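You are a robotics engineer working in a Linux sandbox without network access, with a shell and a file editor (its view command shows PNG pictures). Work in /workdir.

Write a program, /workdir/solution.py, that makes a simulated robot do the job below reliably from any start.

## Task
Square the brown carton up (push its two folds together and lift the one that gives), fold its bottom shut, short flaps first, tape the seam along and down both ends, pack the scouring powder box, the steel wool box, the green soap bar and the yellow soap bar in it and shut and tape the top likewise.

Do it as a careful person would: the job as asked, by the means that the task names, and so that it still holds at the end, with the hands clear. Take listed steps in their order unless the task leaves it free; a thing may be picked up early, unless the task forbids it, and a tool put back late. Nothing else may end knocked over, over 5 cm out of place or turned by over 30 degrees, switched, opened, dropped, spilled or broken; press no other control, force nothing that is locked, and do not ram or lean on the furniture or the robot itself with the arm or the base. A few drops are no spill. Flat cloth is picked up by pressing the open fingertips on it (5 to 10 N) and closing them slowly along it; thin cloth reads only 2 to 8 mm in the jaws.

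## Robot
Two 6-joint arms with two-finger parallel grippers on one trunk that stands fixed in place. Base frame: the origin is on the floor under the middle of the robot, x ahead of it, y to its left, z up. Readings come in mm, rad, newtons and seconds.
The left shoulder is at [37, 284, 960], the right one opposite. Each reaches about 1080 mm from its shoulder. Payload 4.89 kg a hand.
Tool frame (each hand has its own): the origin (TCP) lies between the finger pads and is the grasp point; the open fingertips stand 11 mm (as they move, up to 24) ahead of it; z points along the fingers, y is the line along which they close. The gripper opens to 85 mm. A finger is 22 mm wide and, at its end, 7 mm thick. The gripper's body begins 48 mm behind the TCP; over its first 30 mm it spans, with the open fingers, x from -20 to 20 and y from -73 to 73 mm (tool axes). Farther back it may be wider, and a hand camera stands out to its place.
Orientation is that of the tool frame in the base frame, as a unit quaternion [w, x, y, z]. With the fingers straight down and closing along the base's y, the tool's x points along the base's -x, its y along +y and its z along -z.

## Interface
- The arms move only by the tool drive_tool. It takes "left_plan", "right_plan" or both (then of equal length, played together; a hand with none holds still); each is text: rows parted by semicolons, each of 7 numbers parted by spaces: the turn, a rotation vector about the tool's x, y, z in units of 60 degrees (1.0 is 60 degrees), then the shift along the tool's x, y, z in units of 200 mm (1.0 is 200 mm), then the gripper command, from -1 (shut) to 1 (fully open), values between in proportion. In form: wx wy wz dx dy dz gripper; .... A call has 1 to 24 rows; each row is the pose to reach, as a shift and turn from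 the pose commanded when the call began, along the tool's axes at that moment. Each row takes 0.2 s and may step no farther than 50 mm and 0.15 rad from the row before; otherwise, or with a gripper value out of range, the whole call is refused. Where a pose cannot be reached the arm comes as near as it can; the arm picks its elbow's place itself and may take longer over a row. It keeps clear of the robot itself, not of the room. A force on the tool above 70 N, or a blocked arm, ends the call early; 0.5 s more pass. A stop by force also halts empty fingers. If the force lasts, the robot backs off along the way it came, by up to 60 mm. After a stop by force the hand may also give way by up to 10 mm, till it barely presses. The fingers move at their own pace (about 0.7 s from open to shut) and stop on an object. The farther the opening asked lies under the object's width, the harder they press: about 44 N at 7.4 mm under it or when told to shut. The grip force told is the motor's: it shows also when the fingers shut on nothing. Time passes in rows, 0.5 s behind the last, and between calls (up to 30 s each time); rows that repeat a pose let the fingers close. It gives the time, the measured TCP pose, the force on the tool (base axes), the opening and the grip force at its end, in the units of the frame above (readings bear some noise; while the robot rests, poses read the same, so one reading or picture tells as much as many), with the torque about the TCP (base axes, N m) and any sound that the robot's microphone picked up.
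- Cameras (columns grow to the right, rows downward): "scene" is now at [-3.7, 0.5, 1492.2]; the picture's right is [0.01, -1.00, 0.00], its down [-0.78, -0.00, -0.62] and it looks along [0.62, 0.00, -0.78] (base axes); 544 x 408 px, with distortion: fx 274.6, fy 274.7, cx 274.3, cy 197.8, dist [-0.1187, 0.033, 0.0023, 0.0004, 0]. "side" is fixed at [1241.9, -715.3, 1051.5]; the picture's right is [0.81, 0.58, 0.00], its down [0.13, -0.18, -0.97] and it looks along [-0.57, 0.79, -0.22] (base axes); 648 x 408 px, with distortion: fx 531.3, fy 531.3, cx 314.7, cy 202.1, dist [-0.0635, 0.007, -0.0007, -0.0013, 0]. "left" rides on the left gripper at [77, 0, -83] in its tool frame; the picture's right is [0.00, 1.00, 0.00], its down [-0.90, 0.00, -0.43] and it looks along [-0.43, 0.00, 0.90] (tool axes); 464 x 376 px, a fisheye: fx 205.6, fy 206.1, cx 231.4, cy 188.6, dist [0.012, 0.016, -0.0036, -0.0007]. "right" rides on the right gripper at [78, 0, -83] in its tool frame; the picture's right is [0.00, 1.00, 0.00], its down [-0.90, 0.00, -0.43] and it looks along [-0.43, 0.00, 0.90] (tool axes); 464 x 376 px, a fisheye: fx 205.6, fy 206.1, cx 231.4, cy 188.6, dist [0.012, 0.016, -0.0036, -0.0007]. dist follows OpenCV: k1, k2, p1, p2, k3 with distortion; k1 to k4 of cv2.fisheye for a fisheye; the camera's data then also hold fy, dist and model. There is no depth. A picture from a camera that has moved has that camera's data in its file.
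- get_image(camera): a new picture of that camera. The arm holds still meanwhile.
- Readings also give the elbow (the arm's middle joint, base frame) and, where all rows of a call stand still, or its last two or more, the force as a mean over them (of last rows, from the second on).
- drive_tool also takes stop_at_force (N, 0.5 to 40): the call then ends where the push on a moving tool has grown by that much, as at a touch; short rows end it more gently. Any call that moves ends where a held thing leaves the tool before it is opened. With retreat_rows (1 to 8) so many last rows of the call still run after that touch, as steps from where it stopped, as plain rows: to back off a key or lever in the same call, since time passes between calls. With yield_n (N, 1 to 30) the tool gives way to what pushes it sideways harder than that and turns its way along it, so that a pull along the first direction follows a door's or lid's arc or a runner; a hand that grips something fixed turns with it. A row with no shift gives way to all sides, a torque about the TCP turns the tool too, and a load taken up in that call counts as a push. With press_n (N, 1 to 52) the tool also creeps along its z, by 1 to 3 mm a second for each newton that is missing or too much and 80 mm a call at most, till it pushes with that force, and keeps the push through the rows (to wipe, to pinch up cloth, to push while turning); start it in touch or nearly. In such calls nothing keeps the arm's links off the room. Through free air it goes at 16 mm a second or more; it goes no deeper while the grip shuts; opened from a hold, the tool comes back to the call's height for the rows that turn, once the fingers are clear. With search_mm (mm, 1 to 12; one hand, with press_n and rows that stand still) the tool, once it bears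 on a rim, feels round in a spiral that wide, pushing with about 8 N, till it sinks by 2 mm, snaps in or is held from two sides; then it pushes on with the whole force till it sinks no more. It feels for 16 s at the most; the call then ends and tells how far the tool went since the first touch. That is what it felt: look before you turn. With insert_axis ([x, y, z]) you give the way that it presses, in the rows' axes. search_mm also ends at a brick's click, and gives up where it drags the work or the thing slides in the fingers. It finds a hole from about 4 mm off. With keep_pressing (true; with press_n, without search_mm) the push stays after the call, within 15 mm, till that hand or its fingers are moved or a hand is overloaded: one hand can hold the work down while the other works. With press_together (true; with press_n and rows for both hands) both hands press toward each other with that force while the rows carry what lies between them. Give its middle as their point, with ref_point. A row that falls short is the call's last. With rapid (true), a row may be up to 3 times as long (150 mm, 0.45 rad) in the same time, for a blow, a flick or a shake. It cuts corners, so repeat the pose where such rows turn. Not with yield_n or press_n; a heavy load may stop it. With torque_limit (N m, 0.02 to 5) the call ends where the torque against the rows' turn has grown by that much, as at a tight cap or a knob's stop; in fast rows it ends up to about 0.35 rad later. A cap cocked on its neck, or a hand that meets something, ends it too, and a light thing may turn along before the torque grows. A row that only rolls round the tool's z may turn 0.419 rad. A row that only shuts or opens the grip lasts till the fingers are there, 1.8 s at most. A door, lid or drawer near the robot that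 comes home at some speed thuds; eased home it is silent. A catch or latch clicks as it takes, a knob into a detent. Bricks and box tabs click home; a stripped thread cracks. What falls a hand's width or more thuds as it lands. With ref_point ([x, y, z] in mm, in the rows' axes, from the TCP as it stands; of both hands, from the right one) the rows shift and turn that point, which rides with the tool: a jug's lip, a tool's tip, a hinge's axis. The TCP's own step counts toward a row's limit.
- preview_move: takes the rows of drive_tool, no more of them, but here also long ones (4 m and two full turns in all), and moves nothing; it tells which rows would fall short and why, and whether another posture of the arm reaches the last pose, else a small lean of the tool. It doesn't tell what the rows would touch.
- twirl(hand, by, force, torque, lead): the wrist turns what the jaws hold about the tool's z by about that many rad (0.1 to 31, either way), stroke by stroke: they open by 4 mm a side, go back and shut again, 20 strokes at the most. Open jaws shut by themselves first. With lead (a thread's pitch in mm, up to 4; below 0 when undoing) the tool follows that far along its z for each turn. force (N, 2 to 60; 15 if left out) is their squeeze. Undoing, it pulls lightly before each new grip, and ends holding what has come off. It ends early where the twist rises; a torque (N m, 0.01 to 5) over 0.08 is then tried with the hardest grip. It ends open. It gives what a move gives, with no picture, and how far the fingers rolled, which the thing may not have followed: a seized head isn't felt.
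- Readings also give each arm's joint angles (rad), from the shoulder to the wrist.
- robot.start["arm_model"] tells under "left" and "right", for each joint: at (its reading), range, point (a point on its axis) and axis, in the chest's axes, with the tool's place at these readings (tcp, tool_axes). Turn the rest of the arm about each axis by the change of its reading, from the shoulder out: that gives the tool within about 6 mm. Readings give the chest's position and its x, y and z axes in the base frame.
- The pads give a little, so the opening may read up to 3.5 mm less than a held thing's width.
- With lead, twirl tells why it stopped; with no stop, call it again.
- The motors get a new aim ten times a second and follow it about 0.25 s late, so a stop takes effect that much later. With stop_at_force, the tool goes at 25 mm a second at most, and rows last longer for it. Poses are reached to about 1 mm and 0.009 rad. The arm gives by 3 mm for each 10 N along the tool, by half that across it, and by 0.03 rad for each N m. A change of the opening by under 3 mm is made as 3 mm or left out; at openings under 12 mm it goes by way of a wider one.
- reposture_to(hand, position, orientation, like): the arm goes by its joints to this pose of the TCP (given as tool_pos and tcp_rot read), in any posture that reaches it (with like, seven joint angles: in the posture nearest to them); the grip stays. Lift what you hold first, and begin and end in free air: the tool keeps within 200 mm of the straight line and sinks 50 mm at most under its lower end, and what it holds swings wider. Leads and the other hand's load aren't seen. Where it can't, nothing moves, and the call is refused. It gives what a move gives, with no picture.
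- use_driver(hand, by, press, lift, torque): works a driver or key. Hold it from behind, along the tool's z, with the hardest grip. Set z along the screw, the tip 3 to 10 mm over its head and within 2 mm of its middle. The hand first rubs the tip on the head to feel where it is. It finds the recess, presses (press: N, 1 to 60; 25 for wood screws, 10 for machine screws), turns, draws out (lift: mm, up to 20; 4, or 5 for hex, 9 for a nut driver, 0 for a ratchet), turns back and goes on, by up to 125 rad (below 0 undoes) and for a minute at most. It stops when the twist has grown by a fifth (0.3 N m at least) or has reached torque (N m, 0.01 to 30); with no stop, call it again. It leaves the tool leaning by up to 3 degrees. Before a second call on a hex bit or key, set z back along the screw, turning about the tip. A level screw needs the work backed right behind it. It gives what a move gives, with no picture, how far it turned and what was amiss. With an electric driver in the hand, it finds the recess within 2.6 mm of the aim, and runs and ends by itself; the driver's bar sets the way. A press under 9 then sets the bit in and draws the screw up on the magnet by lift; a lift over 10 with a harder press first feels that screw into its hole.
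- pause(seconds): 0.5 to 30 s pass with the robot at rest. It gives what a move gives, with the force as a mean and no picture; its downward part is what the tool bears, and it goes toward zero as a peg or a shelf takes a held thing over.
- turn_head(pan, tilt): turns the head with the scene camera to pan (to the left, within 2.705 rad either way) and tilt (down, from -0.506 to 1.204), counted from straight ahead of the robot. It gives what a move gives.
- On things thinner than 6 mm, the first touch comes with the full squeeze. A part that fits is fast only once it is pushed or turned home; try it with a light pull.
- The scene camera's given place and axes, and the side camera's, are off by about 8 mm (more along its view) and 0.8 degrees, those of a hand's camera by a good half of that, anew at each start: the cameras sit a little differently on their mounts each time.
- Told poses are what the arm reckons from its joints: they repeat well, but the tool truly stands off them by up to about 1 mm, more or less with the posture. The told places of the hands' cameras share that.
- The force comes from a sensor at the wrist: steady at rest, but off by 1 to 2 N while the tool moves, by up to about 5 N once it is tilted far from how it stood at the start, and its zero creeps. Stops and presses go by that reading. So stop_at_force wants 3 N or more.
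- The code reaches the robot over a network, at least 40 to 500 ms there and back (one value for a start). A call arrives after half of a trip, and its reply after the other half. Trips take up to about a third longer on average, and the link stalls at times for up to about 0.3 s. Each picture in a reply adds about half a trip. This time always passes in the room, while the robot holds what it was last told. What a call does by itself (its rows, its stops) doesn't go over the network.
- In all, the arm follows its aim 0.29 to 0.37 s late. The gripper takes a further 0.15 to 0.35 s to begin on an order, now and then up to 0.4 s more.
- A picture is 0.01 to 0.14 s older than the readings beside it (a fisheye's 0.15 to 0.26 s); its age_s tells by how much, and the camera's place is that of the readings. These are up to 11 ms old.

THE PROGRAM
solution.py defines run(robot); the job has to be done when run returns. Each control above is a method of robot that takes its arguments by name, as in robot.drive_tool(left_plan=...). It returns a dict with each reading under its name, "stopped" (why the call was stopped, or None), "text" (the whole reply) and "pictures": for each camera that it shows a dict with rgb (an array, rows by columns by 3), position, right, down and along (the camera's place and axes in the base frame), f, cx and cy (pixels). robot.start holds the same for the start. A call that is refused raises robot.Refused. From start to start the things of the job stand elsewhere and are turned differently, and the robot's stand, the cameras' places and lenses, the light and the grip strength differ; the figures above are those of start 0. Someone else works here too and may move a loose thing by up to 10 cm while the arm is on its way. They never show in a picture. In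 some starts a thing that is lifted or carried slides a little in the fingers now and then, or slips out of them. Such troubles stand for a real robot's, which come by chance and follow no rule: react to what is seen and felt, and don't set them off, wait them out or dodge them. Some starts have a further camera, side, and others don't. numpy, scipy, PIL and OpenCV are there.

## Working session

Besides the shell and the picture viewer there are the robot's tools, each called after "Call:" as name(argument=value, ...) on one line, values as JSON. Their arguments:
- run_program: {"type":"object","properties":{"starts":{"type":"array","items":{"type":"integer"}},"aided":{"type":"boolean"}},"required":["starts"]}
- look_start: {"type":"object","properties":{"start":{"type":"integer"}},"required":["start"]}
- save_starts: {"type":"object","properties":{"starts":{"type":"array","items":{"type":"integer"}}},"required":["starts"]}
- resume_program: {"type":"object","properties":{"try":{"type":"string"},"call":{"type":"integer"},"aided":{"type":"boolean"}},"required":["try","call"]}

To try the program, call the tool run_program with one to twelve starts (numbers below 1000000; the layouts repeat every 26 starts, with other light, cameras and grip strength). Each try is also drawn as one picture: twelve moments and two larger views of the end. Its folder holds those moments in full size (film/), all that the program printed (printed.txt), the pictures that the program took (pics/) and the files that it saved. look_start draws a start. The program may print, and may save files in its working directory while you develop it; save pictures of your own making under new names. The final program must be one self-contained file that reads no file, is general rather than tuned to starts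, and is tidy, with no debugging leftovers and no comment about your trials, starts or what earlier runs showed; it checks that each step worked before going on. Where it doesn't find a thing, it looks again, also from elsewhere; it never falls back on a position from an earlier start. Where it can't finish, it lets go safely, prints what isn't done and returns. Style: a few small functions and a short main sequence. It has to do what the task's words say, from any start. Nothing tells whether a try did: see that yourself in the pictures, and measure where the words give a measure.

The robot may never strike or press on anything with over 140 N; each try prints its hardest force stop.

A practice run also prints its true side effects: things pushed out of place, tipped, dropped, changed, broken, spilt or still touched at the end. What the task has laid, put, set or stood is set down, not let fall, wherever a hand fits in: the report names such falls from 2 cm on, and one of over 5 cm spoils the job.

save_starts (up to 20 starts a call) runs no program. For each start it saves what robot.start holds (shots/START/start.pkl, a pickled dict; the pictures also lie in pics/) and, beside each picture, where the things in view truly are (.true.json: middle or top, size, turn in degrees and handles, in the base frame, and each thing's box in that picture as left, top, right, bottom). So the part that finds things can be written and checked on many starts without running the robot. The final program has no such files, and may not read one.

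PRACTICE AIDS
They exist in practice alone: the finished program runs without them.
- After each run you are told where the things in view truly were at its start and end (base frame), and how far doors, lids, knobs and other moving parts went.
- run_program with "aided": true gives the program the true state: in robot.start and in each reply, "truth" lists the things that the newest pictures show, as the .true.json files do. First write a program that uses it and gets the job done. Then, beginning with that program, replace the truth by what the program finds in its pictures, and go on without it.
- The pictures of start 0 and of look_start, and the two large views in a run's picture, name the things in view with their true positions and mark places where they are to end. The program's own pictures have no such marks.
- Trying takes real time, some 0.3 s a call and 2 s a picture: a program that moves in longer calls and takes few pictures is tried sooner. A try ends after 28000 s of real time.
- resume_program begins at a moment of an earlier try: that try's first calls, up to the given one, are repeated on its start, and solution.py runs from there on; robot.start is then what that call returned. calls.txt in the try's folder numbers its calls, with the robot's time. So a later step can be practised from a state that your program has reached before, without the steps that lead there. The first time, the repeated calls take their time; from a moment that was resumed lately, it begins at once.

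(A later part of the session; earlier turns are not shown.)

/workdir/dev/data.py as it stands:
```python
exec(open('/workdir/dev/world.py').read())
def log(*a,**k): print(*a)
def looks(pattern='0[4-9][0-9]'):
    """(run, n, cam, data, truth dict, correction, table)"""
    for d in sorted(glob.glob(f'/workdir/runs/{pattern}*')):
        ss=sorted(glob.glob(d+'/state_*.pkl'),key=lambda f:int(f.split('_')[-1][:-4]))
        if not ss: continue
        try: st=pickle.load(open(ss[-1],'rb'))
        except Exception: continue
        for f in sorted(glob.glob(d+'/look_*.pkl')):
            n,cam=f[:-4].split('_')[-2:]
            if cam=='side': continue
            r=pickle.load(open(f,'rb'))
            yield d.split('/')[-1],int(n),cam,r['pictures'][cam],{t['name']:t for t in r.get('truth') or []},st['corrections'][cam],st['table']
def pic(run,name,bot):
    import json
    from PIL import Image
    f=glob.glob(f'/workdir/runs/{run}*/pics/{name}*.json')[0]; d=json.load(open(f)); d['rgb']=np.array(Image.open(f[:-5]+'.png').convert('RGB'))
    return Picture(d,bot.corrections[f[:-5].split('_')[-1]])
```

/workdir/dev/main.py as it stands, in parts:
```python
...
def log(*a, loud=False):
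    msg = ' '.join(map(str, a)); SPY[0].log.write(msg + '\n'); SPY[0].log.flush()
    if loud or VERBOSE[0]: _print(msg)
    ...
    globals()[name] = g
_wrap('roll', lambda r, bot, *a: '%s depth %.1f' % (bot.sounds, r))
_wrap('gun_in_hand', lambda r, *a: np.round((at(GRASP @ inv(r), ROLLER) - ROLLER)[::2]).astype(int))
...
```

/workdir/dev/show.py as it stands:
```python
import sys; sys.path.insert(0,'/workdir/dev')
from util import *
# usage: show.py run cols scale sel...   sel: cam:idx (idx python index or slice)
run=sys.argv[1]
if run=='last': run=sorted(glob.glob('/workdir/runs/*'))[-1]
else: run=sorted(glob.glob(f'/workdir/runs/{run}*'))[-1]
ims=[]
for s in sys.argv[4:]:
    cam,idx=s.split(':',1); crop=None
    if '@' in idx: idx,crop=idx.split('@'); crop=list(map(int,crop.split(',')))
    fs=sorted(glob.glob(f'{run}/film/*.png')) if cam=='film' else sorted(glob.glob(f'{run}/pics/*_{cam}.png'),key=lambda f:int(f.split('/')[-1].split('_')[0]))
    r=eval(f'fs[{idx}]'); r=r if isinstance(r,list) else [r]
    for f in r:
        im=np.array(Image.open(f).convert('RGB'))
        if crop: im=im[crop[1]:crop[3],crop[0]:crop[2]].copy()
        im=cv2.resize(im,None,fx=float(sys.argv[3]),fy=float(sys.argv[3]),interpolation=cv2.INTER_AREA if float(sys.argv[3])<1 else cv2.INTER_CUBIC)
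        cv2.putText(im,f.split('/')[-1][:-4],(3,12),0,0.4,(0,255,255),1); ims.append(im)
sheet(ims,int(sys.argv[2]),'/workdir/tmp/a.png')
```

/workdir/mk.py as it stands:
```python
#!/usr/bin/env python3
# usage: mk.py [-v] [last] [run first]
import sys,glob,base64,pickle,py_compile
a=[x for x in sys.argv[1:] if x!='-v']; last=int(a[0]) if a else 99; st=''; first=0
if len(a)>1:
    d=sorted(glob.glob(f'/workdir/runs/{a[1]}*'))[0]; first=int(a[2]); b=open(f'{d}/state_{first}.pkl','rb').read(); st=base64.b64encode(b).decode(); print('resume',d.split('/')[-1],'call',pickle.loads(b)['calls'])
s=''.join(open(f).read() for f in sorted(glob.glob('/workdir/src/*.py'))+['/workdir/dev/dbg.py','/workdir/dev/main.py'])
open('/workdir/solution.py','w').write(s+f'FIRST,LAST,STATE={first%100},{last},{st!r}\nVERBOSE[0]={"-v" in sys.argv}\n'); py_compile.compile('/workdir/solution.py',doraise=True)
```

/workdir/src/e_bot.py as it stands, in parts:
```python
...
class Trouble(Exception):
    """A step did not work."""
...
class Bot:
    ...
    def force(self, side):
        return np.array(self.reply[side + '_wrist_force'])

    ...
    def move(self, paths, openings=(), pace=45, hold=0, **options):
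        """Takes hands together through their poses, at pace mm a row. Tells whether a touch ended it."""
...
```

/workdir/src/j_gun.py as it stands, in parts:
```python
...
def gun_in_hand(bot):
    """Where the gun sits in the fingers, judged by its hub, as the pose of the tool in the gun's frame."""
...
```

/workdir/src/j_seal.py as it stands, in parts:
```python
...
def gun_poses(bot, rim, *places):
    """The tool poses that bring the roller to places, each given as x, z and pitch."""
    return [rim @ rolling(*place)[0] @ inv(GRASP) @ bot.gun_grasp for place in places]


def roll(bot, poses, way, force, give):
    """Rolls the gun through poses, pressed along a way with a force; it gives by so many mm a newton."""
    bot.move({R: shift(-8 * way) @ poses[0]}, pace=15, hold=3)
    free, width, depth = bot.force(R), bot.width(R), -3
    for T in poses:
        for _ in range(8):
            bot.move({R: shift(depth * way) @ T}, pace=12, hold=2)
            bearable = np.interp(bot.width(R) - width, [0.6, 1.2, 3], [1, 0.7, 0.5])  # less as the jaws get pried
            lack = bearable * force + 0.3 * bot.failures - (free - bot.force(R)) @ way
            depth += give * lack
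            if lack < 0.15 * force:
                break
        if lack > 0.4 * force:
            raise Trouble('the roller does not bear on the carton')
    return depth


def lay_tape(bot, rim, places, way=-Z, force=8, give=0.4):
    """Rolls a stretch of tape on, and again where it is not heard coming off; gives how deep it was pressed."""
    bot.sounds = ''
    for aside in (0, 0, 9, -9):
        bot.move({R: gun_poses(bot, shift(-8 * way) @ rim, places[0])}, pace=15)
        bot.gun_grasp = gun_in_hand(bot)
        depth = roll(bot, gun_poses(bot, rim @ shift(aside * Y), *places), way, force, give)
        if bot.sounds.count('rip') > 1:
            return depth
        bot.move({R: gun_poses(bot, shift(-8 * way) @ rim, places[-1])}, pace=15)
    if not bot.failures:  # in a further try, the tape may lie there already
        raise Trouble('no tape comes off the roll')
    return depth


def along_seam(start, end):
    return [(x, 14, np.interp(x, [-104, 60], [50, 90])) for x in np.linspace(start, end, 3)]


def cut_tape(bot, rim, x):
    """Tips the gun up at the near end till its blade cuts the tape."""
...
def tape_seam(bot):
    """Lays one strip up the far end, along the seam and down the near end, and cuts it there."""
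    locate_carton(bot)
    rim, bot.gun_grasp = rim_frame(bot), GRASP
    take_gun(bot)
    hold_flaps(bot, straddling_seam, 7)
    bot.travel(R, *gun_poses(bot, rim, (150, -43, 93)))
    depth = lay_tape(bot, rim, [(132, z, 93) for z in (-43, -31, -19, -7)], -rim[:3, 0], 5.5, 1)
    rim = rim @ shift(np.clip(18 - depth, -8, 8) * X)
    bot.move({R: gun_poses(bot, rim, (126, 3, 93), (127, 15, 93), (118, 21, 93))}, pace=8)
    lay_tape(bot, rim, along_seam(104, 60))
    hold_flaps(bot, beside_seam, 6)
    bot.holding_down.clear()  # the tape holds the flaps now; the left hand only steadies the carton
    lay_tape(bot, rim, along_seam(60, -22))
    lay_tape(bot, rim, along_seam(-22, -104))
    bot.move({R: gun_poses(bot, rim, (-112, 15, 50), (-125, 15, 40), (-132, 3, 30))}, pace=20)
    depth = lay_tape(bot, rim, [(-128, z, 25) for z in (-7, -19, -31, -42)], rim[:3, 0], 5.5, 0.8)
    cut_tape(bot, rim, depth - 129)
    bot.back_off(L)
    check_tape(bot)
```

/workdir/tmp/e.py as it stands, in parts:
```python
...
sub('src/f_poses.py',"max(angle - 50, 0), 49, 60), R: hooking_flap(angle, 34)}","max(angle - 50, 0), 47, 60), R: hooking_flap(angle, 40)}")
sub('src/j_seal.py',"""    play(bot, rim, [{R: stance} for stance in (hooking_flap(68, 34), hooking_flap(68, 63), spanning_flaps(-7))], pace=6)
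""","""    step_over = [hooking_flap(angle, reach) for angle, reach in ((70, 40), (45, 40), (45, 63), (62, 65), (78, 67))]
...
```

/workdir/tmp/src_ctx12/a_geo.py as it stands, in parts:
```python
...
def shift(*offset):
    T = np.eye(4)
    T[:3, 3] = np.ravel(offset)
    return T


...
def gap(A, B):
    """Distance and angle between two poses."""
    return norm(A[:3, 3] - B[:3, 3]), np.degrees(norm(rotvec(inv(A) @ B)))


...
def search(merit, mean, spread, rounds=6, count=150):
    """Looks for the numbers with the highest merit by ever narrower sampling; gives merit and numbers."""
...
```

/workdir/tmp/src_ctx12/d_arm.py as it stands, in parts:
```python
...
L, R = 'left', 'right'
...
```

Call:
resume_program(try="082_start141", call=178, aided=true)

```text
start 141: the program ran to its end; ended at 598 s after 35 calls; force stops 0; side effects: none; picture: runs/086_start141/film.png
truly, at the start (base frame, mm): brown carton middle [717.0, 66.0, 733.0], turned 2.0 degrees; scouring powder box middle [410.0, 181.0, 754.0], turned -5.0 degrees; brown carton inside top [718.0, 21.0, 809.0], turned 2.0 degrees; steel wool box middle [510.0, 174.0, 753.0], turned -1.0 degrees; green soap bar middle [401.0, 58.0, 750.0], turned -2.0 degrees; yellow soap bar middle [501.0, 51.0, 750.0], turned -7.0 degrees; carton leaflet middle [866.0, 407.0, 864.0], turned 2.0 degrees; checked towel middle [505.0, 469.0, 756.0], its own corners [[415.0, 510.0, 732.0], [514.0, 459.0, 732.0], [606.0, 426.0, 732.0], [479.0, 554.0, 732.0]], 23% lying open; brown carton left top flap middle [680.0, 150.0, 739.0], turned to 0.0 degrees (shut 90.0, open 0.0); brown carton left bottom flap middle [684.0, -20.0, 739.0], turned to 0.0 degrees (shut 90.0, open 0.0); brown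 carton front top flap middle [715.0, 154.0, 733.0], turned to 0.0 degrees (shut 90.0, open 0.0); brown carton front bottom flap middle [720.0, -23.0, 733.0], turned to 0.0 degrees (shut 90.0, open 0.0); brown carton back top flap middle [865.0, 159.0, 742.0], turned to 0.0 degrees (shut 90.0, open 0.0); brown carton back bottom flap middle [869.0, -19.0, 742.0], turned to 0.0 degrees (shut 90.0, open 0.0); brown carton left wall middle [682.0, 65.0, 739.0], turned to 2.0 degrees (shut 90.0, open 0.0); blue tray middle [456.0, 116.0, 737.0], turned -4.0 degrees
truly, at the end (base frame, mm): brown carton middle [667.0, -38.0, 857.0], turned -30.0 degrees; scouring powder box middle [410.0, 181.0, 754.0], turned -5.0 degrees; brown carton inside top [705.0, 28.0, 902.0], turned -30.0 degrees; steel wool box middle [510.0, 174.0, 753.0], turned -1.0 degrees; green soap bar middle [401.0, 58.0, 750.0], turned -2.0 degrees; yellow soap bar middle [501.0, 51.0, 750.0], turned -7.0 degrees; brown carton right wall middle [804.0, -28.0, 857.0], turned to 88.5 degrees (shut 90.0, open 0.0); brown carton right bottom flap middle [771.0, -8.0, 904.0], turned to 90.0 degrees (shut 90.0, open 0.0); red tape gun middle [960.0, -34.0, 760.0], turned 68.0 degrees; brown carton right top flap middle [803.0, -28.0, 772.0], turned to 0.0 degrees (shut 90.0, open 0.0); brown carton back bottom flap middle [728.0, 60.0, 908.0], turned to 90.3 degrees (shut 90.0, open 0.0); brown carton front bottom flap middle [686.0, -5.0, 908.0], turned to 90.2 degrees (shut 90.0, open 0.0); brown carton back wall middle [747.0, 93.0, 857.0], turned to 91.5 degrees (shut 90.0, open 0.0); brown carton front top flap middle [667.0, -37.0, 769.0], turned to 1.1 degrees (shut 90.0, open 0.0); brown carton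 left bottom flap middle [642.0, 64.0, 904.0], turned to 90.0 degrees (shut 90.0, open 0.0); brown carton left wall middle [610.0, 84.0, 857.0], turned to 88.5 degrees (shut 90.0, open 0.0)
truly, parts that move: brown carton left top flap turns from 90 (shut) to 0 (open) degrees: 0 at the start, 0 to 0 on the way, -0 at the end; brown carton left bottom flap turns from 90 (shut) to 0 (open) degrees: 0 at the start, 0 to 90 on the way, 90 at the end; brown carton front top flap turns from 90 (shut) to 0 (open) degrees: 0 at the start, 0 to 1.1 on the way, 1.1 at the end; brown carton front bottom flap turns from 90 (shut) to 0 (open) degrees: 0 at the start, 0 to 90.3 on the way, 90.2 at the end; brown carton back top flap turns from 90 (shut) to 0 (open) degrees: 0 at the start, -0.1 to 1.2 on the way, 1.2 at the end; brown carton back bottom flap turns from 90 (shut) to 0 (open) degrees: 0 at the start, 0 to 90.3 on the way, 90.3 at the end; brown carton left wall turns from 90 (shut) to 0 (open) degrees: 2 at the start, 2 to 88.5 on the way, 88.5 at the end; brown carton back wall turns from 90 (shut) to 0 (open) degrees: 91.5 at the start, 91.5 to 91.5 on the way, 91.5 at the end
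```

```bash
cd /workdir && cut -c1-170 runs/086*/log.txt | sed 's/| l- [^|]*//' | head -50; echo "MODE='retry'" >> solution.py
```

```text
STEP 8 test call 134 t=518
#135 t=521 | r10 [ 657   59 1114] F[-4.   1.5  9.7] w22.0g39  
#136 look right
   gun_in_hand [  8 -10]
#137 t=524 | r4 [ 659   61 1118] F[-0.2 -0.2 -1.7] w22.0g39  rip
#138 t=526 | r3 [ 659   61 1113] F[-0.2 -0.3 -1.6] w22.0g39  
#139 t=527 | r3 [ 658   62 1112] F[ 0.5 -0.2  5.8] w22.0g39  
#140 t=530 | r9 [ 595   98 1104] F[ 1.8 -0.9  5.6] w22.0g39  rip
#141 t=533 | r9 [ 533  135 1089] F[ 1.  -0.1  5.2] w22.0g38  rip
   roll ripripriprip depth 1.1
#142 t=535 | r7 [ 464  176 1034] F[ 2.4 -0.3 -0.4] w22.0g38  
#143 t=537 | r2 [ 452  182 1011] F[ 2.4  0.4 -0.2] w22.0g39  
#144 look right
   gun_in_hand [ 8 -9]
#145 t=539 | r4 [ 452  182 1010] F[ 2.3  0.6 -0.8] w22.0g39  
#146 t=541 | r3 [ 456  179 1011] F[ 1.9  0.5 -0.7] w22.0g39  
#147 t=543 | r3 [ 459  177 1010] F[ 1.7 -0.2 -0.5] w22.0g39  
#148 t=544 | r3 [ 463  175 1010] F[ 1.5  0.2 -0.3] w22.0g39  
#149 t=546 | r3 [ 466  173 1010] F[-0.4  1.2 -0.7] w22.0g39  
#150 t=548 | r3 [ 467  172 1010] F[-2.5  2.  -0.1] w22.0g39  rip
#151 t=550 | r4 [468 172 998] F[-1.2  1.8 -0.5] w22.0g38  rip
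#152 t=551 | r3 [468 171 998] F[-2.8  2.9  0.3] w22.0g39  
#153 t=553 | r4 [469 172 986] F[-2.9  2.4  0.2] w22.0g39  rip
#154 t=555 | r3 [468 171 975] F[-2.3  3.   0.5] w22.0g39  
   roll ripriprip depth 14.1
#155 t=558 | r9 [ 498  154 1016] F[-1.4  1.  -2.1] w22.0g39  
#156 t=560 | r5 [ 517  143 1031] F[-1.6  0.8 -1.9] w22.0g38  snap
#157 t=561 | r3 [ 486  161 1052] F[ 1.2 -0.5 -1.9] w22.0g39  
#158 t=563 | l2 [767 107 970] F[-0.5  0.1 -1.7] w60.0  
#159 t=566 | l13 [ 693   38 1114] F[-0.1 -0.3 -0.8] w85.2  
#160 look left
   check_tape ripripripsnap
#161 look side
STEP 9 put the tape gun down call 161 t=566
#162 t=573 | l10 [ 441  330 1089] F[ 0.1 -1.8 -0.7] w85.2  
#163 t=582 | r24 [932  25 969] F[-0.1 -0.5 -2.4] w22.0g38  
#164 t=585 | r7 [959 -86 792] F[-0.7 -1.  -2.6] w22.0g39  
#165 t=588 | r2 [960 -86 759] F[-1.2 -1.3 -0.4] w22.0g39 touch 
#166 t=591 | r3 [958 -85 759] F[-1.  -0.9  1.1] w46.8  
#167 t=592 | r2 [ 948 -114  810] F[-0.8 -1.5  1.1] w46.8  
#168 t=597 | r17 [928 -74 938] F[ 0.  -1.1  0.6] w85.2  
#169 look right
   find gun 0.74 (957 -35 68.3) e(-2 2 0.3)
STEP 10 turn the carton upright call 169 t=597
```

Call:
resume_program(try="082_start141", call=187, aided=true)

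```text
start 141: the program ran to its end; ended at 775 s after 108 calls; force stops 0; side effects: none; picture: runs/087_start141/film.png
truly, at the start (base frame, mm): brown carton middle [717.0, 66.0, 733.0], turned 2.0 degrees; scouring powder box middle [410.0, 181.0, 754.0], turned -5.0 degrees; brown carton inside top [718.0, 21.0, 809.0], turned 2.0 degrees; steel wool box middle [510.0, 174.0, 753.0], turned -1.0 degrees; green soap bar middle [401.0, 58.0, 750.0], turned -2.0 degrees; yellow soap bar middle [501.0, 51.0, 750.0], turned -7.0 degrees; carton leaflet middle [866.0, 407.0, 864.0], turned 2.0 degrees; checked towel middle [505.0, 469.0, 756.0], its own corners [[415.0, 510.0, 732.0], [514.0, 459.0, 732.0], [606.0, 426.0, 732.0], [479.0, 554.0, 732.0]], 23% lying open; brown carton left top flap middle [680.0, 150.0, 739.0], turned to 0.0 degrees (shut 90.0, open 0.0); brown carton left bottom flap middle [684.0, -20.0, 739.0], turned to 0.0 degrees (shut 90.0, open 0.0); brown carton front top flap middle [715.0, 154.0, 733.0], turned to 0.0 degrees (shut 90.0, open 0.0); brown carton front bottom flap middle [720.0, -23.0, 733.0], turned to 0.0 degrees (shut 90.0, open 0.0); brown carton back top flap middle [865.0, 159.0, 742.0], turned to 0.0 degrees (shut 90.0, open 0.0); brown carton back bottom flap middle [869.0, -19.0, 742.0], turned to 0.0 degrees (shut 90.0, open 0.0); brown carton left wall middle [682.0, 65.0, 739.0], turned to 2.0 degrees (shut 90.0, open 0.0); blue tray middle [456.0, 116.0, 737.0], turned -4.0 degrees
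truly, at the end (base frame, mm): brown carton middle [667.0, -38.0, 857.0], turned -30.0 degrees; scouring powder box middle [410.0, 181.0, 754.0], turned -5.0 degrees; brown carton inside top [706.0, 29.0, 902.0], turned -30.0 degrees; steel wool box middle [510.0, 174.0, 753.0], turned -1.0 degrees; green soap bar middle [401.0, 58.0, 750.0], turned -2.0 degrees; yellow soap bar middle [501.0, 51.0, 750.0], turned -7.0 degrees; brown carton right wall middle [804.0, -28.0, 857.0], turned to 88.5 degrees (shut 90.0, open 0.0); brown carton right bottom flap middle [772.0, -8.0, 904.0], turned to 89.9 degrees (shut 90.0, open 0.0); red tape gun middle [964.0, -35.0, 760.0], turned 68.0 degrees; brown carton right top flap middle [804.0, -28.0, 772.0], turned to 0.0 degrees (shut 90.0, open 0.0); brown carton back bottom flap middle [728.0, 60.0, 908.0], turned to 90.2 degrees (shut 90.0, open 0.0); brown carton front bottom flap middle [686.0, -5.0, 908.0], turned to 90.2 degrees (shut 90.0, open 0.0); brown carton back wall middle [747.0, 93.0, 857.0], turned to 91.5 degrees (shut 90.0, open 0.0); brown carton front top flap middle [668.0, -37.0, 769.0], turned to 1.0 degrees (shut 90.0, open 0.0); brown carton left bottom flap middle [643.0, 64.0, 904.0], turned to 89.9 degrees (shut 90.0, open 0.0); brown carton left wall middle [610.0, 83.0, 857.0], turned to 88.5 degrees (shut 90.0, open 0.0)
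truly, parts that move: brown carton left top flap turns from 90 (shut) to 0 (open) degrees: 0 at the start, 0 to 0 on the way, -0 at the end; brown carton left bottom flap turns from 90 (shut) to 0 (open) degrees: 0 at the start, 0 to 90 on the way, 89.9 at the end; brown carton front top flap turns from 90 (shut) to 0 (open) degrees: 0 at the start, 0 to 1.7 on the way, 1 at the end; brown carton front bottom flap turns from 90 (shut) to 0 (open) degrees: 0 at the start, 0 to 90.3 on the way, 90.2 at the end; brown carton back top flap turns from 90 (shut) to 0 (open) degrees: 0 at the start, -0.1 to 0.2 on the way, 0.2 at the end; brown carton back bottom flap turns from 90 (shut) to 0 (open) degrees: 0 at the start, 0 to 90.3 on the way, 90.2 at the end; brown carton left wall turns from 90 (shut) to 0 (open) degrees: 2 at the start, 2 to 88.5 on the way, 88.5 at the end; brown carton back wall turns from 90 (shut) to 0 (open) degrees: 91.5 at the start, 91.5 to 91.5 on the way, 91.5 at the end
Trying again, since test.
```

```bash
cd /workdir && grep -v '^#' runs/087*/log.txt | cut -c1-120; grep -E 'rip|snap' runs/087*/log.txt | grep '^#' | sed 's/| l- [^|]*//' | cut -c1-120; python dev/show.py 086 2 1.3 side:-1@150,60,560,400 film:-1@200,50,480,300; cp tmp/a.png tmp/b.png; python dev/show.py 087 2 1.3 left:-1 film:-1@200,50,480,300; python -c "
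from PIL import Image
a,b=Image.open('tmp/b.png'),Image.open('tmp/a.png'); c=Image.new('RGB',(max(a.width,b.width),a.height+b.height)); c.paste(a,(0,0)); c.paste(b,(0,a.height)); c.save('tmp/a.png')"
```

```text
STEP 8 test call 134 t=536
   RETRY 134 test
   carton 0.75 [703.  24. 858.] corner 90.0 88.5 e [-2. -2.  1.] babo=90 frbo=90 lebo=90 ribo=90
   find_fallen_gun 3.58 [959. -40. 761.] [68.  0.  0.] [[962.0, -38.0, 760.0], 68.0, 0]
   find_fallen_gun 3.59 [959. -39. 761.] [68.  0.  0.] [[962.0, -38.0, 760.0], 68.0, 0]
   find gun 0.73 (959 -39 68.2) e(-2 3 0.2)
   find gun 0.73 (961 -35 68.5) e(2 2 0.5)
   gun_in_hand [ 0 -8]
   roll ripriprip depth 13.8
   gun_in_hand [ 0 -8]
   roll ripriprip depth 4.0
   gun_in_hand [ 0 -7]
   roll riprip depth 3.8
   gun_in_hand [ 0 -8]
   roll ripriprip depth 4.9
   gun_in_hand [ 0 -8]
   roll ripriprip depth 5.8
   check_tape ripripripsnap
STEP 9 put the tape gun down call 234 t=748
   find gun 0.75 (961 -36 69.1) e(-2 3 1.1)
STEP 10 turn the carton upright call 242 t=774
#141 t=558 | r24 [932  54 968] F[ 0.7 -0.7 -2.4] w22.0g39  snap
#179 t=650 | r3 [ 844  -61 1048] F[ 4.3 -4.2 -1.6] w22.0g39  rip
#180 t=652 | r4 [ 843  -60 1060] F[ 3.7 -3.8 -2.9] w22.0g39  rip
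#184 t=659 | r4 [ 841  -59 1084] F[ 4.6 -5.3 -2.7] w22.0g39  rip
#191 t=670 | r3 [ 821  -48 1105] F[ 0.1 -1.9  5.2] w22.0g39  rip
#193 t=673 | r4 [ 803  -38 1105] F[ 1.3 -1.9  7.7] w22.0g39  rip
#194 t=675 | r4 [ 784  -26 1105] F[ 1.1 -1.7  6.1] w22.0g38  rip
#207 t=699 | r9 [ 722   11 1108] F[ 1.7 -1.8  6.2] w22.0g38  rip
#208 t=702 | r9 [ 658   48 1104] F[ 0.4 -1.4  7.1] w22.0g39  rip
#214 t=711 | r3 [ 658   49 1105] F[0.8 0.4 5.1] w22.0g39  rip
#216 t=715 | r9 [ 596   86 1095] F[ 1.4 -0.9  5.1] w22.0g39  rip
#218 t=720 | r8 [ 535  121 1080] F[ 2.5 -0.1  5.7] w22.0g39  rip
#225 t=731 | r3 [ 467  162 1007] F[-2.4  3.7 -0.2] w22.0g39  rip
#226 t=733 | r4 [467 162 995] F[-2.6  3.4  0.6] w22.0g39  rip
#228 t=737 | r3 [467 162 972] F[-3.   3.3  0.3] w22.0g39  rip
#230 t=742 | r5 [ 514  135 1026] F[-1.7  1.5 -1.3] w22.0g39  snap
```

View /workdir/tmp/a.png

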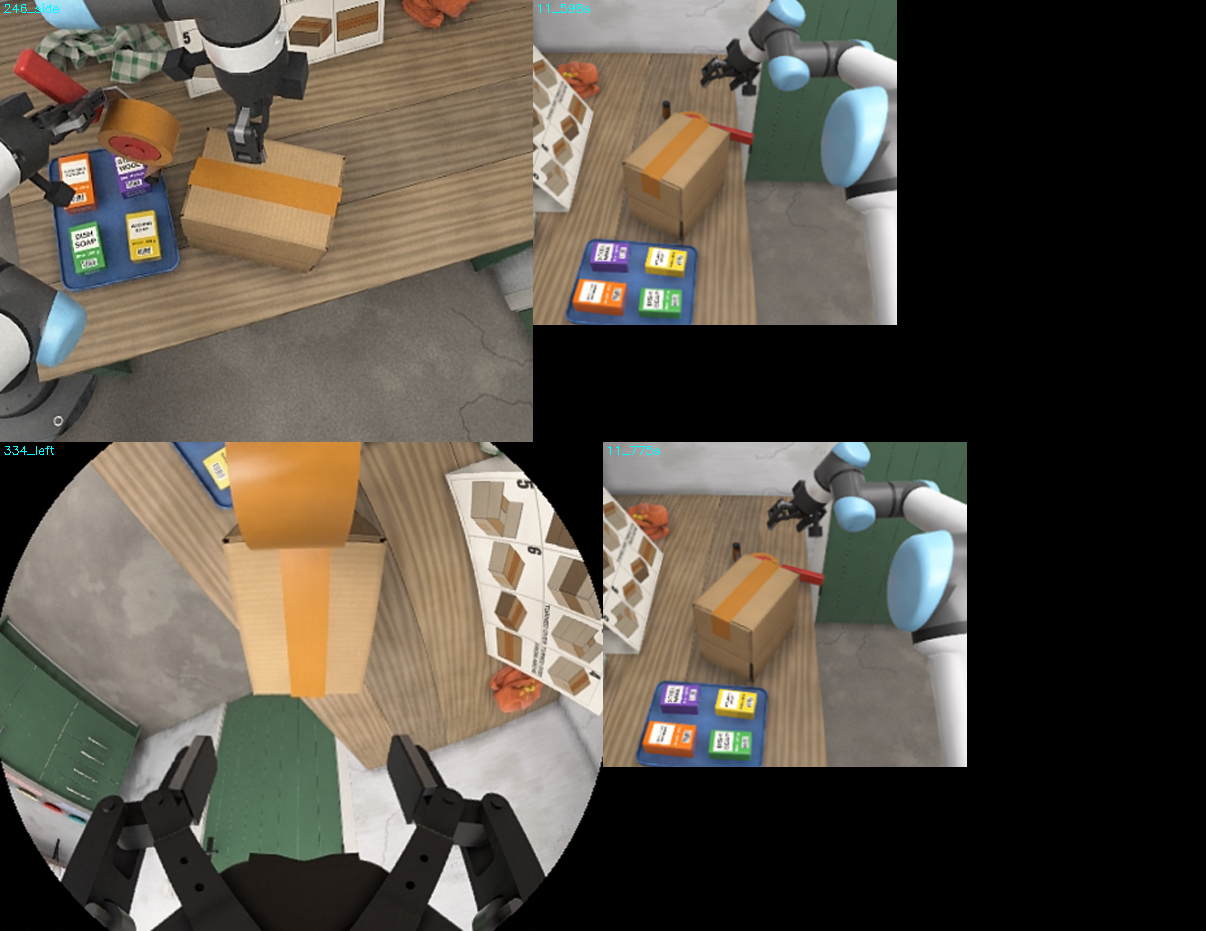

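```bash
cd /workdir && python - <<'E'
s=open('src/j_seal.py').read()
a=s.index('def roll('); b=s.index('def along_seam')
s=s[:a]+'''def roll(bot, poses, way, force, give):
    """Rolls the gun through poses, pressed along a way with a force; it gives by so many mm a newton.

    Gives how deep it was pressed, and the longest distance over which no tape was heard coming off.
    """
    bot.move({R: shift(-8 * way) @ poses[0]}, pace=15, hold=3)
    free, width, depth, ripped, silence = bot.force(R), bot.width(R), -3, poses[0], 0
    for T in poses:
        bot.sounds = ''
        for _ in range(8):
            bot.move({R: shift(depth * way) @ T}, pace=12, hold=2)
            bearable = np.interp(bot.width(R) - width, [0.6, 1.2, 3], [1, 0.7, 0.5])  # less as the jaws get pried
            lack = bearable * force + 0.3 * bot.failures - (free - bot.force(R)) @ way
            depth += give * lack
            if lack < 0.15 * force:
                break
        if lack > 0.4 * force:
            raise Trouble('the roller does not bear on the carton')
        ripped = T if 'rip' in bot.sounds else ripped
        silence = max(silence, gap(ripped, T)[0])
    return depth, silence


def lay_tape(bot, rim, places, way=-Z, force=8, give=0.4):
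    """Rolls a stretch of tape on, if need be again and a little to each side; gives how deep it was pressed."""
    lifted = shift(-14 * way) @ rim
    for aside in (0, 0, 9, -9):
        bot.move({R: gun_poses(bot, lifted, places[0])}, pace=15)
        bot.gun_grasp = gun_in_hand(bot)
        depth, silence = roll(bot, gun_poses(bot, rim @ shift(aside * Y), *places), way, force, give)
        if silence < 22 + 5 * bot.failures:
            return depth
        bot.move({R: gun_poses(bot, lifted, places[-1])}, pace=15)
    raise Trouble('no tape comes off the roll')


'''+s[b:]
s=s.replace('along_seam(104, 60)','along_seam(104, 62)').replace('along_seam(60, -22)','along_seam(62, -21)').replace('along_seam(-22, -104)','along_seam(-21, -104)')
open('src/j_seal.py','w').write(s)
s=open('dev/main.py').read()
s=s.replace("'%s depth %.1f' % (bot.sounds, r))","'depth %.1f s%.0f' % r)")
open('dev/main.py','w').write(s)
E
cat > dev/tapes.sh <<'E'
for r in /workdir/runs/$1*; do echo ${r##*start} $(grep "^   roll\|check_tape\|gun_in_hand\|RETRY" $r/log.txt | sed 's/   roll depth //; s/rip/r/g; s/snap/S/g; s/   check_tape\(.*\)/>\1 ||/; s/   gun_in_hand//; s/\[ */[/'); done
E
python - <<'E'
import glob,re,collections
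C=collections.Counter()
for d in sorted(glob.glob('/workdir/runs/0[6-8]*')):
    try: L=open(d+'/log.txt').read().splitlines()
    except: continue
    if not 62<=int(d[14:17])<=83: continue
    for i,l in enumerate(L):
        if 'gun_in_hand' not in l: continue
        segs=[[]]
        for m in L[i+1:]:
            if m.startswith('   roll'):
                segs.append([])
                if len(segs)==5: break
            g=re.search(r'\| r(\d+) \[([^\]]*)\] F\[([^\]]*)\] w([\d.]+)g?(\d*)(.*)',m)
            if g: segs[-1].append((list(map(float,g[2].split())),'rip' in g[6]))
        if len(segs)<5: continue
        for k in range(4):
            s=segs[k][1+(k in(1,3)):]; t=[s[0][1]]
            for (p,_),(q,r) in zip(s,s[1:]):
                if (abs(p[2]-q[2]) if k in (0,3) else abs(p[0]-q[0])+abs(p[1]-q[1]))>8: t.append(r)
                else: t[-1]|=r
            C[k,''.join('-r'[x] for x in t)]+=1
print(sorted(C.items()))
E
./mk.py 9
```

```text
[((0, '-r-r'), 1), ((0, '-rr-'), 8), ((0, '-rrr'), 4), ((0, 'r-rr'), 9), ((0, 'rr-r'), 56), ((0, 'rrr'), 1), ((0, 'rrr-'), 1), ((1, '-rr'), 2), ((1, 'r-------------r'), 1), ((1, 'rrr'), 77), ((2, '-rrrrr'), 70), ((2, 'rrr'), 1), ((2, 'rrrrrr'), 9), ((3, '-r-r'), 4), ((3, '-rr-'), 1), ((3, 'rr-r'), 59), ((3, 'rrr'), 1), ((3, 'rrr-'), 13), ((3, 'rrrr'), 2)]
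```

```bash
cd /workdir
./mk.py
```

```text
(no output)
```

Call:
run_program(starts=[99,58,95,114,20], aided=true)

```text
start 99: the program ran to its end; ended at 1234 s after 486 calls; force stops 0; side effects: none; picture: runs/088_start99/film.png
truly, at the start (base frame, mm): brown carton middle [708.0, -122.0, 743.0], turned 12.0 degrees; scouring powder box middle [395.0, 44.0, 765.0], turned -12.0 degrees; brown carton inside top [718.0, -166.0, 820.0], turned 12.0 degrees; steel wool box middle [493.0, 24.0, 764.0], turned -8.0 degrees; green soap bar middle [370.0, -78.0, 761.0], turned -9.0 degrees; yellow soap bar middle [468.0, -98.0, 761.0], turned -14.0 degrees; brown carton left bottom flap middle [692.0, -213.0, 750.0], turned to 0.0 degrees (shut 90.0, open 0.0); brown carton front bottom flap middle [728.0, -209.0, 743.0], turned to 0.0 degrees (shut 90.0, open 0.0); brown carton left wall middle [674.0, -130.0, 750.0], turned to 2.0 degrees (shut 90.0, open 0.0); carton leaflet middle [875.0, 276.0, 874.0], turned -5.0 degrees; checked towel middle [521.0, 357.0, 767.0], its own corners [[433.0, 403.0, 742.0], [529.0, 346.0, 742.0], [620.0, 309.0, 742.0], [499.0, 444.0, 742.0]], 23% lying open; brown carton left top flap middle [656.0, -47.0, 750.0], turned to 0.0 degrees (shut 90.0, open 0.0); brown carton front top flap middle [689.0, -35.0, 743.0], turned to 0.0 degrees (shut 90.0, open 0.0); brown carton back bottom flap middle [874.0, -177.0, 752.0], turned to 0.0 degrees (shut 90.0, open 0.0); brown carton back top flap middle [835.0, -3.0, 752.0], turned to 0.0 degrees (shut 90.0, open 0.0); brown carton back wall middle [855.0, -90.0, 752.0], turned to 178.0 degrees (shut 90.0, open 0.0)
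truly, at the end (base frame, mm): brown carton middle [692.0, -194.0, 794.0], turned 153.0 degrees; scouring powder box middle [762.0, -145.0, 768.0], turned -117.0 degrees; brown carton inside top [726.0, -126.0, 749.0], turned 153.0 degrees; steel wool box middle [675.0, -101.0, 767.0], turned -118.0 degrees; green soap bar middle [767.0, -147.0, 802.0], turned 63.0 degrees; yellow soap bar middle [678.0, -101.0, 800.0], turned -118.0 degrees; checked towel middle [521.0, 357.0, 767.0], its own corners [[433.0, 403.0, 742.0], [529.0, 346.0, 742.0], [620.0, 309.0, 742.0], [499.0, 444.0, 742.0]], 23% lying open; brown carton front top flap middle [709.0, -160.0, 844.0], turned to 90.2 degrees (shut 90.0, open 0.0)
truly, parts that move: brown carton left bottom flap turns from 90 (shut) to 0 (open) degrees: 0 at the start, 0 to 97 on the way, 89.7 at the end; brown carton front bottom flap turns from 90 (shut) to 0 (open) degrees: 0 at the start, 0 to 90.3 on the way, 90 at the end; brown carton left wall turns from 90 (shut) to 0 (open) degrees: 2 at the start, 2 to 135 on the way, 89.6 at the end; brown carton left top flap turns from 90 (shut) to 0 (open) degrees: 0 at the start, 0 to 91.8 on the way, 89.9 at the end; brown carton front top flap turns from 90 (shut) to 0 (open) degrees: 0 at the start, 0 to 90.3 on the way, 90.2 at the end; brown carton back bottom flap turns from 90 (shut) to 0 (open) degrees: 0 at the start, 0 to 90.4 on the way, 90 at the end; brown carton back top flap turns from 90 (shut) to 0 (open) degrees: 0 at the start, -0.8 to 90.4 on the way, 90.3 at the end; brown carton back wall turns from 90 (shut) to 0 (open) degrees: 178 at the start, 45 to 178 on the way, 90.4 at the end
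ALL DONE t=1234

start 58: the program ran to its end; ended at 1717 s after 711 calls; force stops 0; side effects: none; picture: runs/088_start58/film.png
truly, at the start (base frame, mm): brown carton middle [711.0, -17.0, 737.0], turned -1.0 degrees; scouring powder box middle [423.0, 109.0, 758.0], turned -4.0 degrees; brown carton inside top [710.0, -62.0, 813.0], turned -1.0 degrees; steel wool box middle [523.0, 104.0, 757.0], turned 0.0 degrees; green soap bar middle [417.0, -15.0, 754.0], turned -1.0 degrees; yellow soap bar middle [517.0, -20.0, 754.0], turned -6.0 degrees; blue tray middle [470.0, 44.0, 741.0], turned -3.0 degrees; brown carton left top flap middle [678.0, 69.0, 743.0], turned to 0.0 degrees (shut 90.0, open 0.0); brown carton left bottom flap middle [674.0, -101.0, 743.0], turned to 0.0 degrees (shut 90.0, open 0.0); brown carton front top flap middle [713.0, 72.0, 737.0], turned to 0.0 degrees (shut 90.0, open 0.0); checked towel middle [542.0, 427.0, 760.0], its own corners [[455.0, 474.0, 736.0], [550.0, 416.0, 736.0], [641.0, 377.0, 736.0], [522.0, 514.0, 736.0]], 23% lying open; brown carton front bottom flap middle [709.0, -106.0, 737.0], turned to 0.0 degrees (shut 90.0, open 0.0); brown carton left wall middle [676.0, -16.0, 743.0], turned to 2.0 degrees (shut 90.0, open 0.0); brown carton back bottom flap middle [859.0, -109.0, 746.0], turned to 0.0 degrees (shut 90.0, open 0.0); brown carton right bottom flap middle [894.0, -106.0, 739.0], turned to -0.0 degrees (shut 90.0, open 0.0); brown carton back top flap middle [863.0, 68.0, 746.0], turned to 0.0 degrees (shut 90.0, open 0.0)
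truly, at the end (base frame, mm): brown carton middle [727.0, -111.0, 787.0], turned 154.0 degrees; scouring powder box middle [803.0, -62.0, 761.0], turned -116.0 degrees; brown carton inside top [761.0, -42.0, 743.0], turned 154.0 degrees; steel wool box middle [711.0, -16.0, 760.0], turned -116.0 degrees; green soap bar middle [807.0, -63.0, 795.0], turned 64.0 degrees; yellow soap bar middle [713.0, -18.0, 793.0], turned -116.0 degrees; brown carton left top flap middle [827.0, -75.0, 834.0], turned to 89.8 degrees (shut 90.0, open 0.0); red tape gun middle [1091.0, -10.0, 764.0], turned 53.0 degrees; brown carton left wall middle [862.0, -91.0, 787.0], turned to 89.8 degrees (shut 90.0, open 0.0); brown carton back top flap middle [778.0, -7.0, 838.0], turned to 90.1 degrees (shut 90.0, open 0.0); brown carton front top flap middle [744.0, -77.0, 838.0], turned to 90.0 degrees (shut 90.0, open 0.0); brown carton back wall middle [795.0, 27.0, 787.0], turned to 90.2 degrees (shut 90.0, open 0.0); brown carton left bottom flap middle [827.0, -75.0, 740.0], turned to 89.7 degrees (shut 90.0, open 0.0); brown carton right top flap middle [695.0, -10.0, 834.0], turned to 89.8 degrees (shut 90.0, open 0.0); carton leaflet middle [906.0, 370.0, 868.0], turned -10.0 degrees; brown carton back bottom flap middle [778.0, -7.0, 737.0], turned to 90.0 degrees (shut 90.0, open 0.0)
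truly, parts that move: brown carton left top flap turns from 90 (shut) to 0 (open) degrees: 0 at the start, 0 to 92.7 on the way, 89.8 at the end; brown carton left bottom flap turns from 90 (shut) to 0 (open) degrees: 0 at the start, 0 to 97 on the way, 89.7 at the end; brown carton front top flap turns from 90 (shut) to 0 (open) degrees: 0 at the start, -0.1 to 90.3 on the way, 90 at the end; brown carton front bottom flap turns from 90 (shut) to 0 (open) degrees: 0 at the start, 0 to 90.3 on the way, 90 at the end; brown carton left wall turns from 90 (shut) to 0 (open) degrees: 2 at the start, 2 to 135 on the way, 89.8 at the end; brown carton back bottom flap turns from 90 (shut) to 0 (open) degrees: 0 at the start, -0.2 to 90.4 on the way, 90 at the end; brown carton right bottom flap turns from 90 (shut) to 0 (open) degrees: -0 at the start, -0.1 to 92.8 on the way, 89.7 at the end; brown carton back top flap turns from 90 (shut) to 0 (open) degrees: 0 at the start, -0.6 to 90.5 on the way, 90.1 at the end
Trying again, since the roller does not bear on the carton.
Trying again, since a pose is out of reach.
Trying again, since a pose is out of reach.
Trying again, since a pose is out of reach.
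Trying again, since there is no free way for the left arm.
FAILED step 20 slide the tape gun back call 711 there is no free way for the left arm bot.travel(side, shift(up * Z) @ frame @ T, opening)

start 95: the program ran to its end; ended at 1404 s after 518 calls; force stops 0; side effects: none; picture: runs/088_start95/film.png
truly, at the start (base frame, mm): scouring powder box middle [380.0, 129.0, 760.0], turned -5.0 degrees; brown carton inside top [677.0, 27.0, 816.0], turned -6.0 degrees; steel wool box middle [480.0, 123.0, 759.0], turned -1.0 degrees; green soap bar middle [372.0, 5.0, 756.0], turned -2.0 degrees; yellow soap bar middle [472.0, -1.0, 756.0], turned -7.0 degrees; carton leaflet middle [825.0, 399.0, 870.0], turned -2.0 degrees; brown carton left bottom flap middle [638.0, -9.0, 746.0], turned to 0.0 degrees (shut 90.0, open 0.0); brown carton front bottom flap middle [673.0, -17.0, 739.0], turned to 0.0 degrees (shut 90.0, open 0.0); checked towel middle [455.0, 443.0, 763.0], its own corners [[361.0, 477.0, 738.0], [464.0, 433.0, 738.0], [559.0, 408.0, 738.0], [422.0, 526.0, 738.0]], 23% lying open; brown carton left wall middle [647.0, 75.0, 746.0], turned to 2.0 degrees (shut 90.0, open 0.0); brown carton left top flap middle [655.0, 160.0, 746.0], turned to 0.0 degrees (shut 90.0, open 0.0); blue tray middle [426.0, 64.0, 744.0], turned -4.0 degrees; brown carton front top flap middle [690.0, 160.0, 739.0], turned to 0.0 degrees (shut 90.0, open 0.0); brown carton back bottom flap middle [822.0, -31.0, 748.0], turned to 0.0 degrees (shut 90.0, open 0.0); brown carton back top flap middle [839.0, 146.0, 748.0], turned to 0.0 degrees (shut 90.0, open 0.0)
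truly, at the end (base frame, mm): brown carton middle [696.0, -84.0, 790.0], turned 159.0 degrees; scouring powder box middle [767.0, -30.0, 764.0], turned -111.0 degrees; brown carton inside top [724.0, -12.0, 745.0], turned 159.0 degrees; steel wool box middle [667.0, 9.0, 763.0], turned -112.0 degrees; green soap bar middle [770.0, -31.0, 798.0], turned 68.0 degrees; yellow soap bar middle [678.0, 6.0, 796.0], turned -112.0 degrees; checked towel middle [455.0, 443.0, 763.0], its own corners [[361.0, 477.0, 738.0], [464.0, 433.0, 738.0], [559.0, 408.0, 738.0], [422.0, 526.0, 738.0]], 23% lying open; blue tray middle [426.0, 64.0, 744.0], turned -4.0 degrees
truly, parts that move: brown carton left bottom flap turns from 90 (shut) to 0 (open) degrees: 0 at the start, 0 to 97 on the way, 89.7 at the end; brown carton front bottom flap turns from 90 (shut) to 0 (open) degrees: 0 at the start, 0 to 90.3 on the way, 90 at the end; brown carton left wall turns from 90 (shut) to 0 (open) degrees: 2 at the start, 2 to 135 on the way, 89.3 at the end; brown carton left top flap turns from 90 (shut) to 0 (open) degrees: 0 at the start, 0 to 92.7 on the way, 89.9 at the end; brown carton front top flap turns from 90 (shut) to 0 (open) degrees: 0 at the start, -0.1 to 90.3 on the way, 90.1 at the end; brown carton back bottom flap turns from 90 (shut) to 0 (open) degrees: 0 at the start, 0 to 90.4 on the way, 90 at the end; brown carton back top flap turns from 90 (shut) to 0 (open) degrees: 0 at the start, -0.8 to 90.4 on the way, 90.3 at the end; brown carton back wall turns from 90 (shut) to 0 (open) degrees: 178 at the start, 45 to 178 on the way, 90.7 at the end
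Trying again, since a hand met something where it should move freely.
ALL DONE t=1404

start 114: the program ran to its end; ended at 1039 s after 455 calls; force stops 0; side effects: none; picture: runs/088_start114/film.png
truly, at the start (base frame, mm): brown carton middle [706.0, -158.0, 752.0], turned -83.0 degrees; scouring powder box middle [884.0, 152.0, 773.0], turned -92.0 degrees; brown carton inside top [662.0, -164.0, 828.0], turned -83.0 degrees; steel wool box middle [882.0, 52.0, 772.0], turned -88.0 degrees; green soap bar middle [760.0, 154.0, 769.0], turned -89.0 degrees; yellow soap bar middle [758.0, 54.0, 769.0], turned -94.0 degrees; blue tray middle [821.0, 103.0, 756.0], turned -91.0 degrees; brown carton front bottom flap middle [618.0, -169.0, 752.0], turned to 0.0 degrees (shut 90.0, open 0.0); brown carton back bottom flap middle [636.0, -318.0, 761.0], turned to 0.0 degrees (shut 90.0, open 0.0); brown carton left bottom flap middle [618.0, -134.0, 758.0], turned to 0.0 degrees (shut 90.0, open 0.0); brown carton right bottom flap middle [644.0, -352.0, 754.0], turned to -0.0 degrees (shut 90.0, open 0.0); brown carton left wall middle [702.0, -123.0, 758.0], turned to 2.0 degrees (shut 90.0, open 0.0); brown carton back wall middle [724.0, -307.0, 761.0], turned to 178.0 degrees (shut 90.0, open 0.0); brown carton left top flap middle [786.0, -113.0, 758.0], turned to 0.0 degrees (shut 90.0, open 0.0); brown carton right wall middle [729.0, -342.0, 754.0], turned to 2.0 degrees (shut 90.0, open 0.0); brown carton front top flap middle [794.0, -147.0, 752.0], turned to 0.0 degrees (shut 90.0, open 0.0)
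truly, at the end (base frame, mm): brown carton middle [684.0, -227.0, 802.0], turned 155.0 degrees; scouring powder box middle [756.0, -179.0, 776.0], turned -115.0 degrees; brown carton inside top [717.0, -157.0, 758.0], turned 155.0 degrees; steel wool box middle [663.0, -134.0, 775.0], turned 65.0 degrees; green soap bar middle [762.0, -182.0, 810.0], turned -116.0 degrees; yellow soap bar middle [670.0, -136.0, 808.0], turned 65.0 degrees; brown carton front top flap middle [701.0, -192.0, 853.0], turned to 90.1 degrees (shut 90.0, open 0.0); brown carton right top flap middle [650.0, -126.0, 849.0], turned to 89.9 degrees (shut 90.0, open 0.0); brown carton right wall middle [615.0, -110.0, 802.0], turned to 89.6 degrees (shut 90.0, open 0.0)
truly, parts that move: brown carton front bottom flap turns from 90 (shut) to 0 (open) degrees: 0 at the start, 0 to 90.3 on the way, 90 at the end; brown carton back bottom flap turns from 90 (shut) to 0 (open) degrees: 0 at the start, 0 to 90.4 on the way, 90 at the end; brown carton left bottom flap turns from 90 (shut) to 0 (open) degrees: 0 at the start, 0 to 97 on the way, 89.7 at the end; brown carton right bottom flap turns from 90 (shut) to 0 (open) degrees: -0 at the start, -0 to 92.6 on the way, 89.7 at the end; brown carton left wall turns from 90 (shut) to 0 (open) degrees: 2 at the start, 2 to 135 on the way, 89.6 at the end; brown carton back wall turns from 90 (shut) to 0 (open) degrees: 178 at the start, 45 to 178 on the way, 90.4 at the end; brown carton left top flap turns from 90 (shut) to 0 (open) degrees: 0 at the start, 0 to 92.1 on the way, 89.9 at the end; brown carton right wall turns from 90 (shut) to 0 (open) degrees: 2 at the start, 2 to 135 on the way, 89.6 at the end
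ALL DONE t=1038

start 20: the program ran to its end; ended at 1117 s after 463 calls; force stops 0; side effects: none; picture: runs/088_start20/film.png
truly, at the start (base frame, mm): brown carton middle [826.0, -190.0, 749.0], turned -65.0 degrees; scouring powder box middle [940.0, 149.0, 770.0], turned -94.0 degrees; brown carton inside top [785.0, -209.0, 826.0], turned -65.0 degrees; steel wool box middle [935.0, 49.0, 769.0], turned -90.0 degrees; green soap bar middle [816.0, 155.0, 766.0], turned -91.0 degrees; yellow soap bar middle [811.0, 55.0, 766.0], turned -96.0 degrees; brown carton left bottom flap middle [734.0, -194.0, 756.0], turned to 0.0 degrees (shut 90.0, open 0.0); brown carton front bottom flap middle [745.0, -228.0, 749.0], turned to 0.0 degrees (shut 90.0, open 0.0); blue tray middle [876.0, 102.0, 754.0], turned -93.0 degrees; brown carton left wall middle [811.0, -158.0, 756.0], turned to 2.0 degrees (shut 90.0, open 0.0); brown carton back bottom flap middle [809.0, -363.0, 758.0], turned to 0.0 degrees (shut 90.0, open 0.0); brown carton back wall middle [890.0, -325.0, 758.0], turned to 178.0 degrees (shut 90.0, open 0.0); brown carton left top flap middle [888.0, -122.0, 756.0], turned to 0.0 degrees (shut 90.0, open 0.0)
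truly, at the end (base frame, mm): brown carton middle [757.0, -200.0, 800.0], turned 161.0 degrees; scouring powder box middle [824.0, -146.0, 773.0], turned -111.0 degrees; brown carton inside top [783.0, -127.0, 755.0], turned 161.0 degrees; steel wool box middle [728.0, -108.0, 772.0], turned 71.0 degrees; green soap bar middle [828.0, -145.0, 807.0], turned -110.0 degrees; yellow soap bar middle [727.0, -108.0, 806.0], turned 70.0 degrees
truly, parts that move: brown carton left bottom flap turns from 90 (shut) to 0 (open) degrees: 0 at the start, 0 to 100.4 on the way, 89.7 at the end; brown carton front bottom flap turns from 90 (shut) to 0 (open) degrees: 0 at the start, 0 to 90.3 on the way, 90 at the end; brown carton left wall turns from 90 (shut) to 0 (open) degrees: 2 at the start, 2 to 135 on the way, 89.9 at the end; brown carton back bottom flap turns from 90 (shut) to 0 (open) degrees: 0 at the start, 0 to 90.4 on the way, 90 at the end; brown carton back wall turns from 90 (shut) to 0 (open) degrees: 178 at the start, 45 to 178 on the way, 90.1 at the end; brown carton left top flap turns from 90 (shut) to 0 (open) degrees: 0 at the start, 0 to 92.3 on the way, 89.9 at the end; brown carton back top flap turns from 90 (shut) to 0 (open) degrees: 0 at the start, -3.1 to 90.4 on the way, 90.3 at the end; brown carton front top flap turns from 90 (shut) to 0 (open) degrees: 0 at the start, 0 to 90.3 on the way, 90.2 at the end
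ALL DONE t=1117
```

```bash
cd /workdir && bash dev/tapes.sh 088
```

```text
114 [5 -34] 26.2 s0 [5 -35] 1.8 s0 [5 -34] 4.1 s0 [5 -33] 6.0 s0 [6 -31] 10.6 s11 > S || [4 -31] 20.1 s12 [5 -32] 3.1 s0 [5 -32] 5.6 s0 [5 -29] 6.4 s0 [5 -28] 11.5 s0 > S, rS ||
20 [3 -22] 24.3 s12 [2 -21] 2.9 s0 [3 -24] 4.4 s0 [2 -23] 5.6 s0 [3 -24] 13.1 s11 > S || [3 -40] 19.7 s12 [3 -41] 2.8 s0 [3 -41] 5.6 s0 [3 -41] 6.1 s0 [2 -39] 7.2 s12 > rS ||
58 [1 -6] 18.0 s12 [1 -6] 5.1 s0 [1 -6] 4.7 s0 [1 -6] 5.9 s0 [1 -5] 8.2 s12 > rS || [-2 -8] 17.9 s12 [-2 -8] 4.0 s0 [-2 -9] 4.1 s0 [-2 -8] 4.9 s0 [-1 -8] RETRY 472 the roller does not bear on the carton [0 -3] 14.7 s12 [0 -3] 5.4 s0 [0 -3] 4.5 s0 [0 -2] 6.2 s0 [0 -2] 7.9 s12 > rS || RETRY 613 a pose is out of reach RETRY 645 a pose is out of reach RETRY 677 a pose is out of reach RETRY 697 there is no free way for the left arm
95 [4 -9] 28.1 s12 [5 -11] 4.0 s0 [5 -12] 3.8 s0 [5 -11] 5.7 s0 [5 -13] 11.3 s11 > S || RETRY 296 a hand met something where it should move freely [2 -7] 21.0 s12 [3 -8] 2.4 s0 [3 -8] 4.5 s0 [3 -8] 5.3 s0 [4 -8] 16.5 s0 > S, rS ||
99 [3 0] 21.7 s12 [3 0] 2.2 s0 [3 1] 3.6 s0 [3 2] 4.9 s0 [3 3] 11.9 s11 > S || [3 -3] 18.9 s12 [3 -3] 2.4 s0 [3 -3] 4.4 s0 [3 -1] 4.6 s0 [3 0] 10.2 s12 > rS ||
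```

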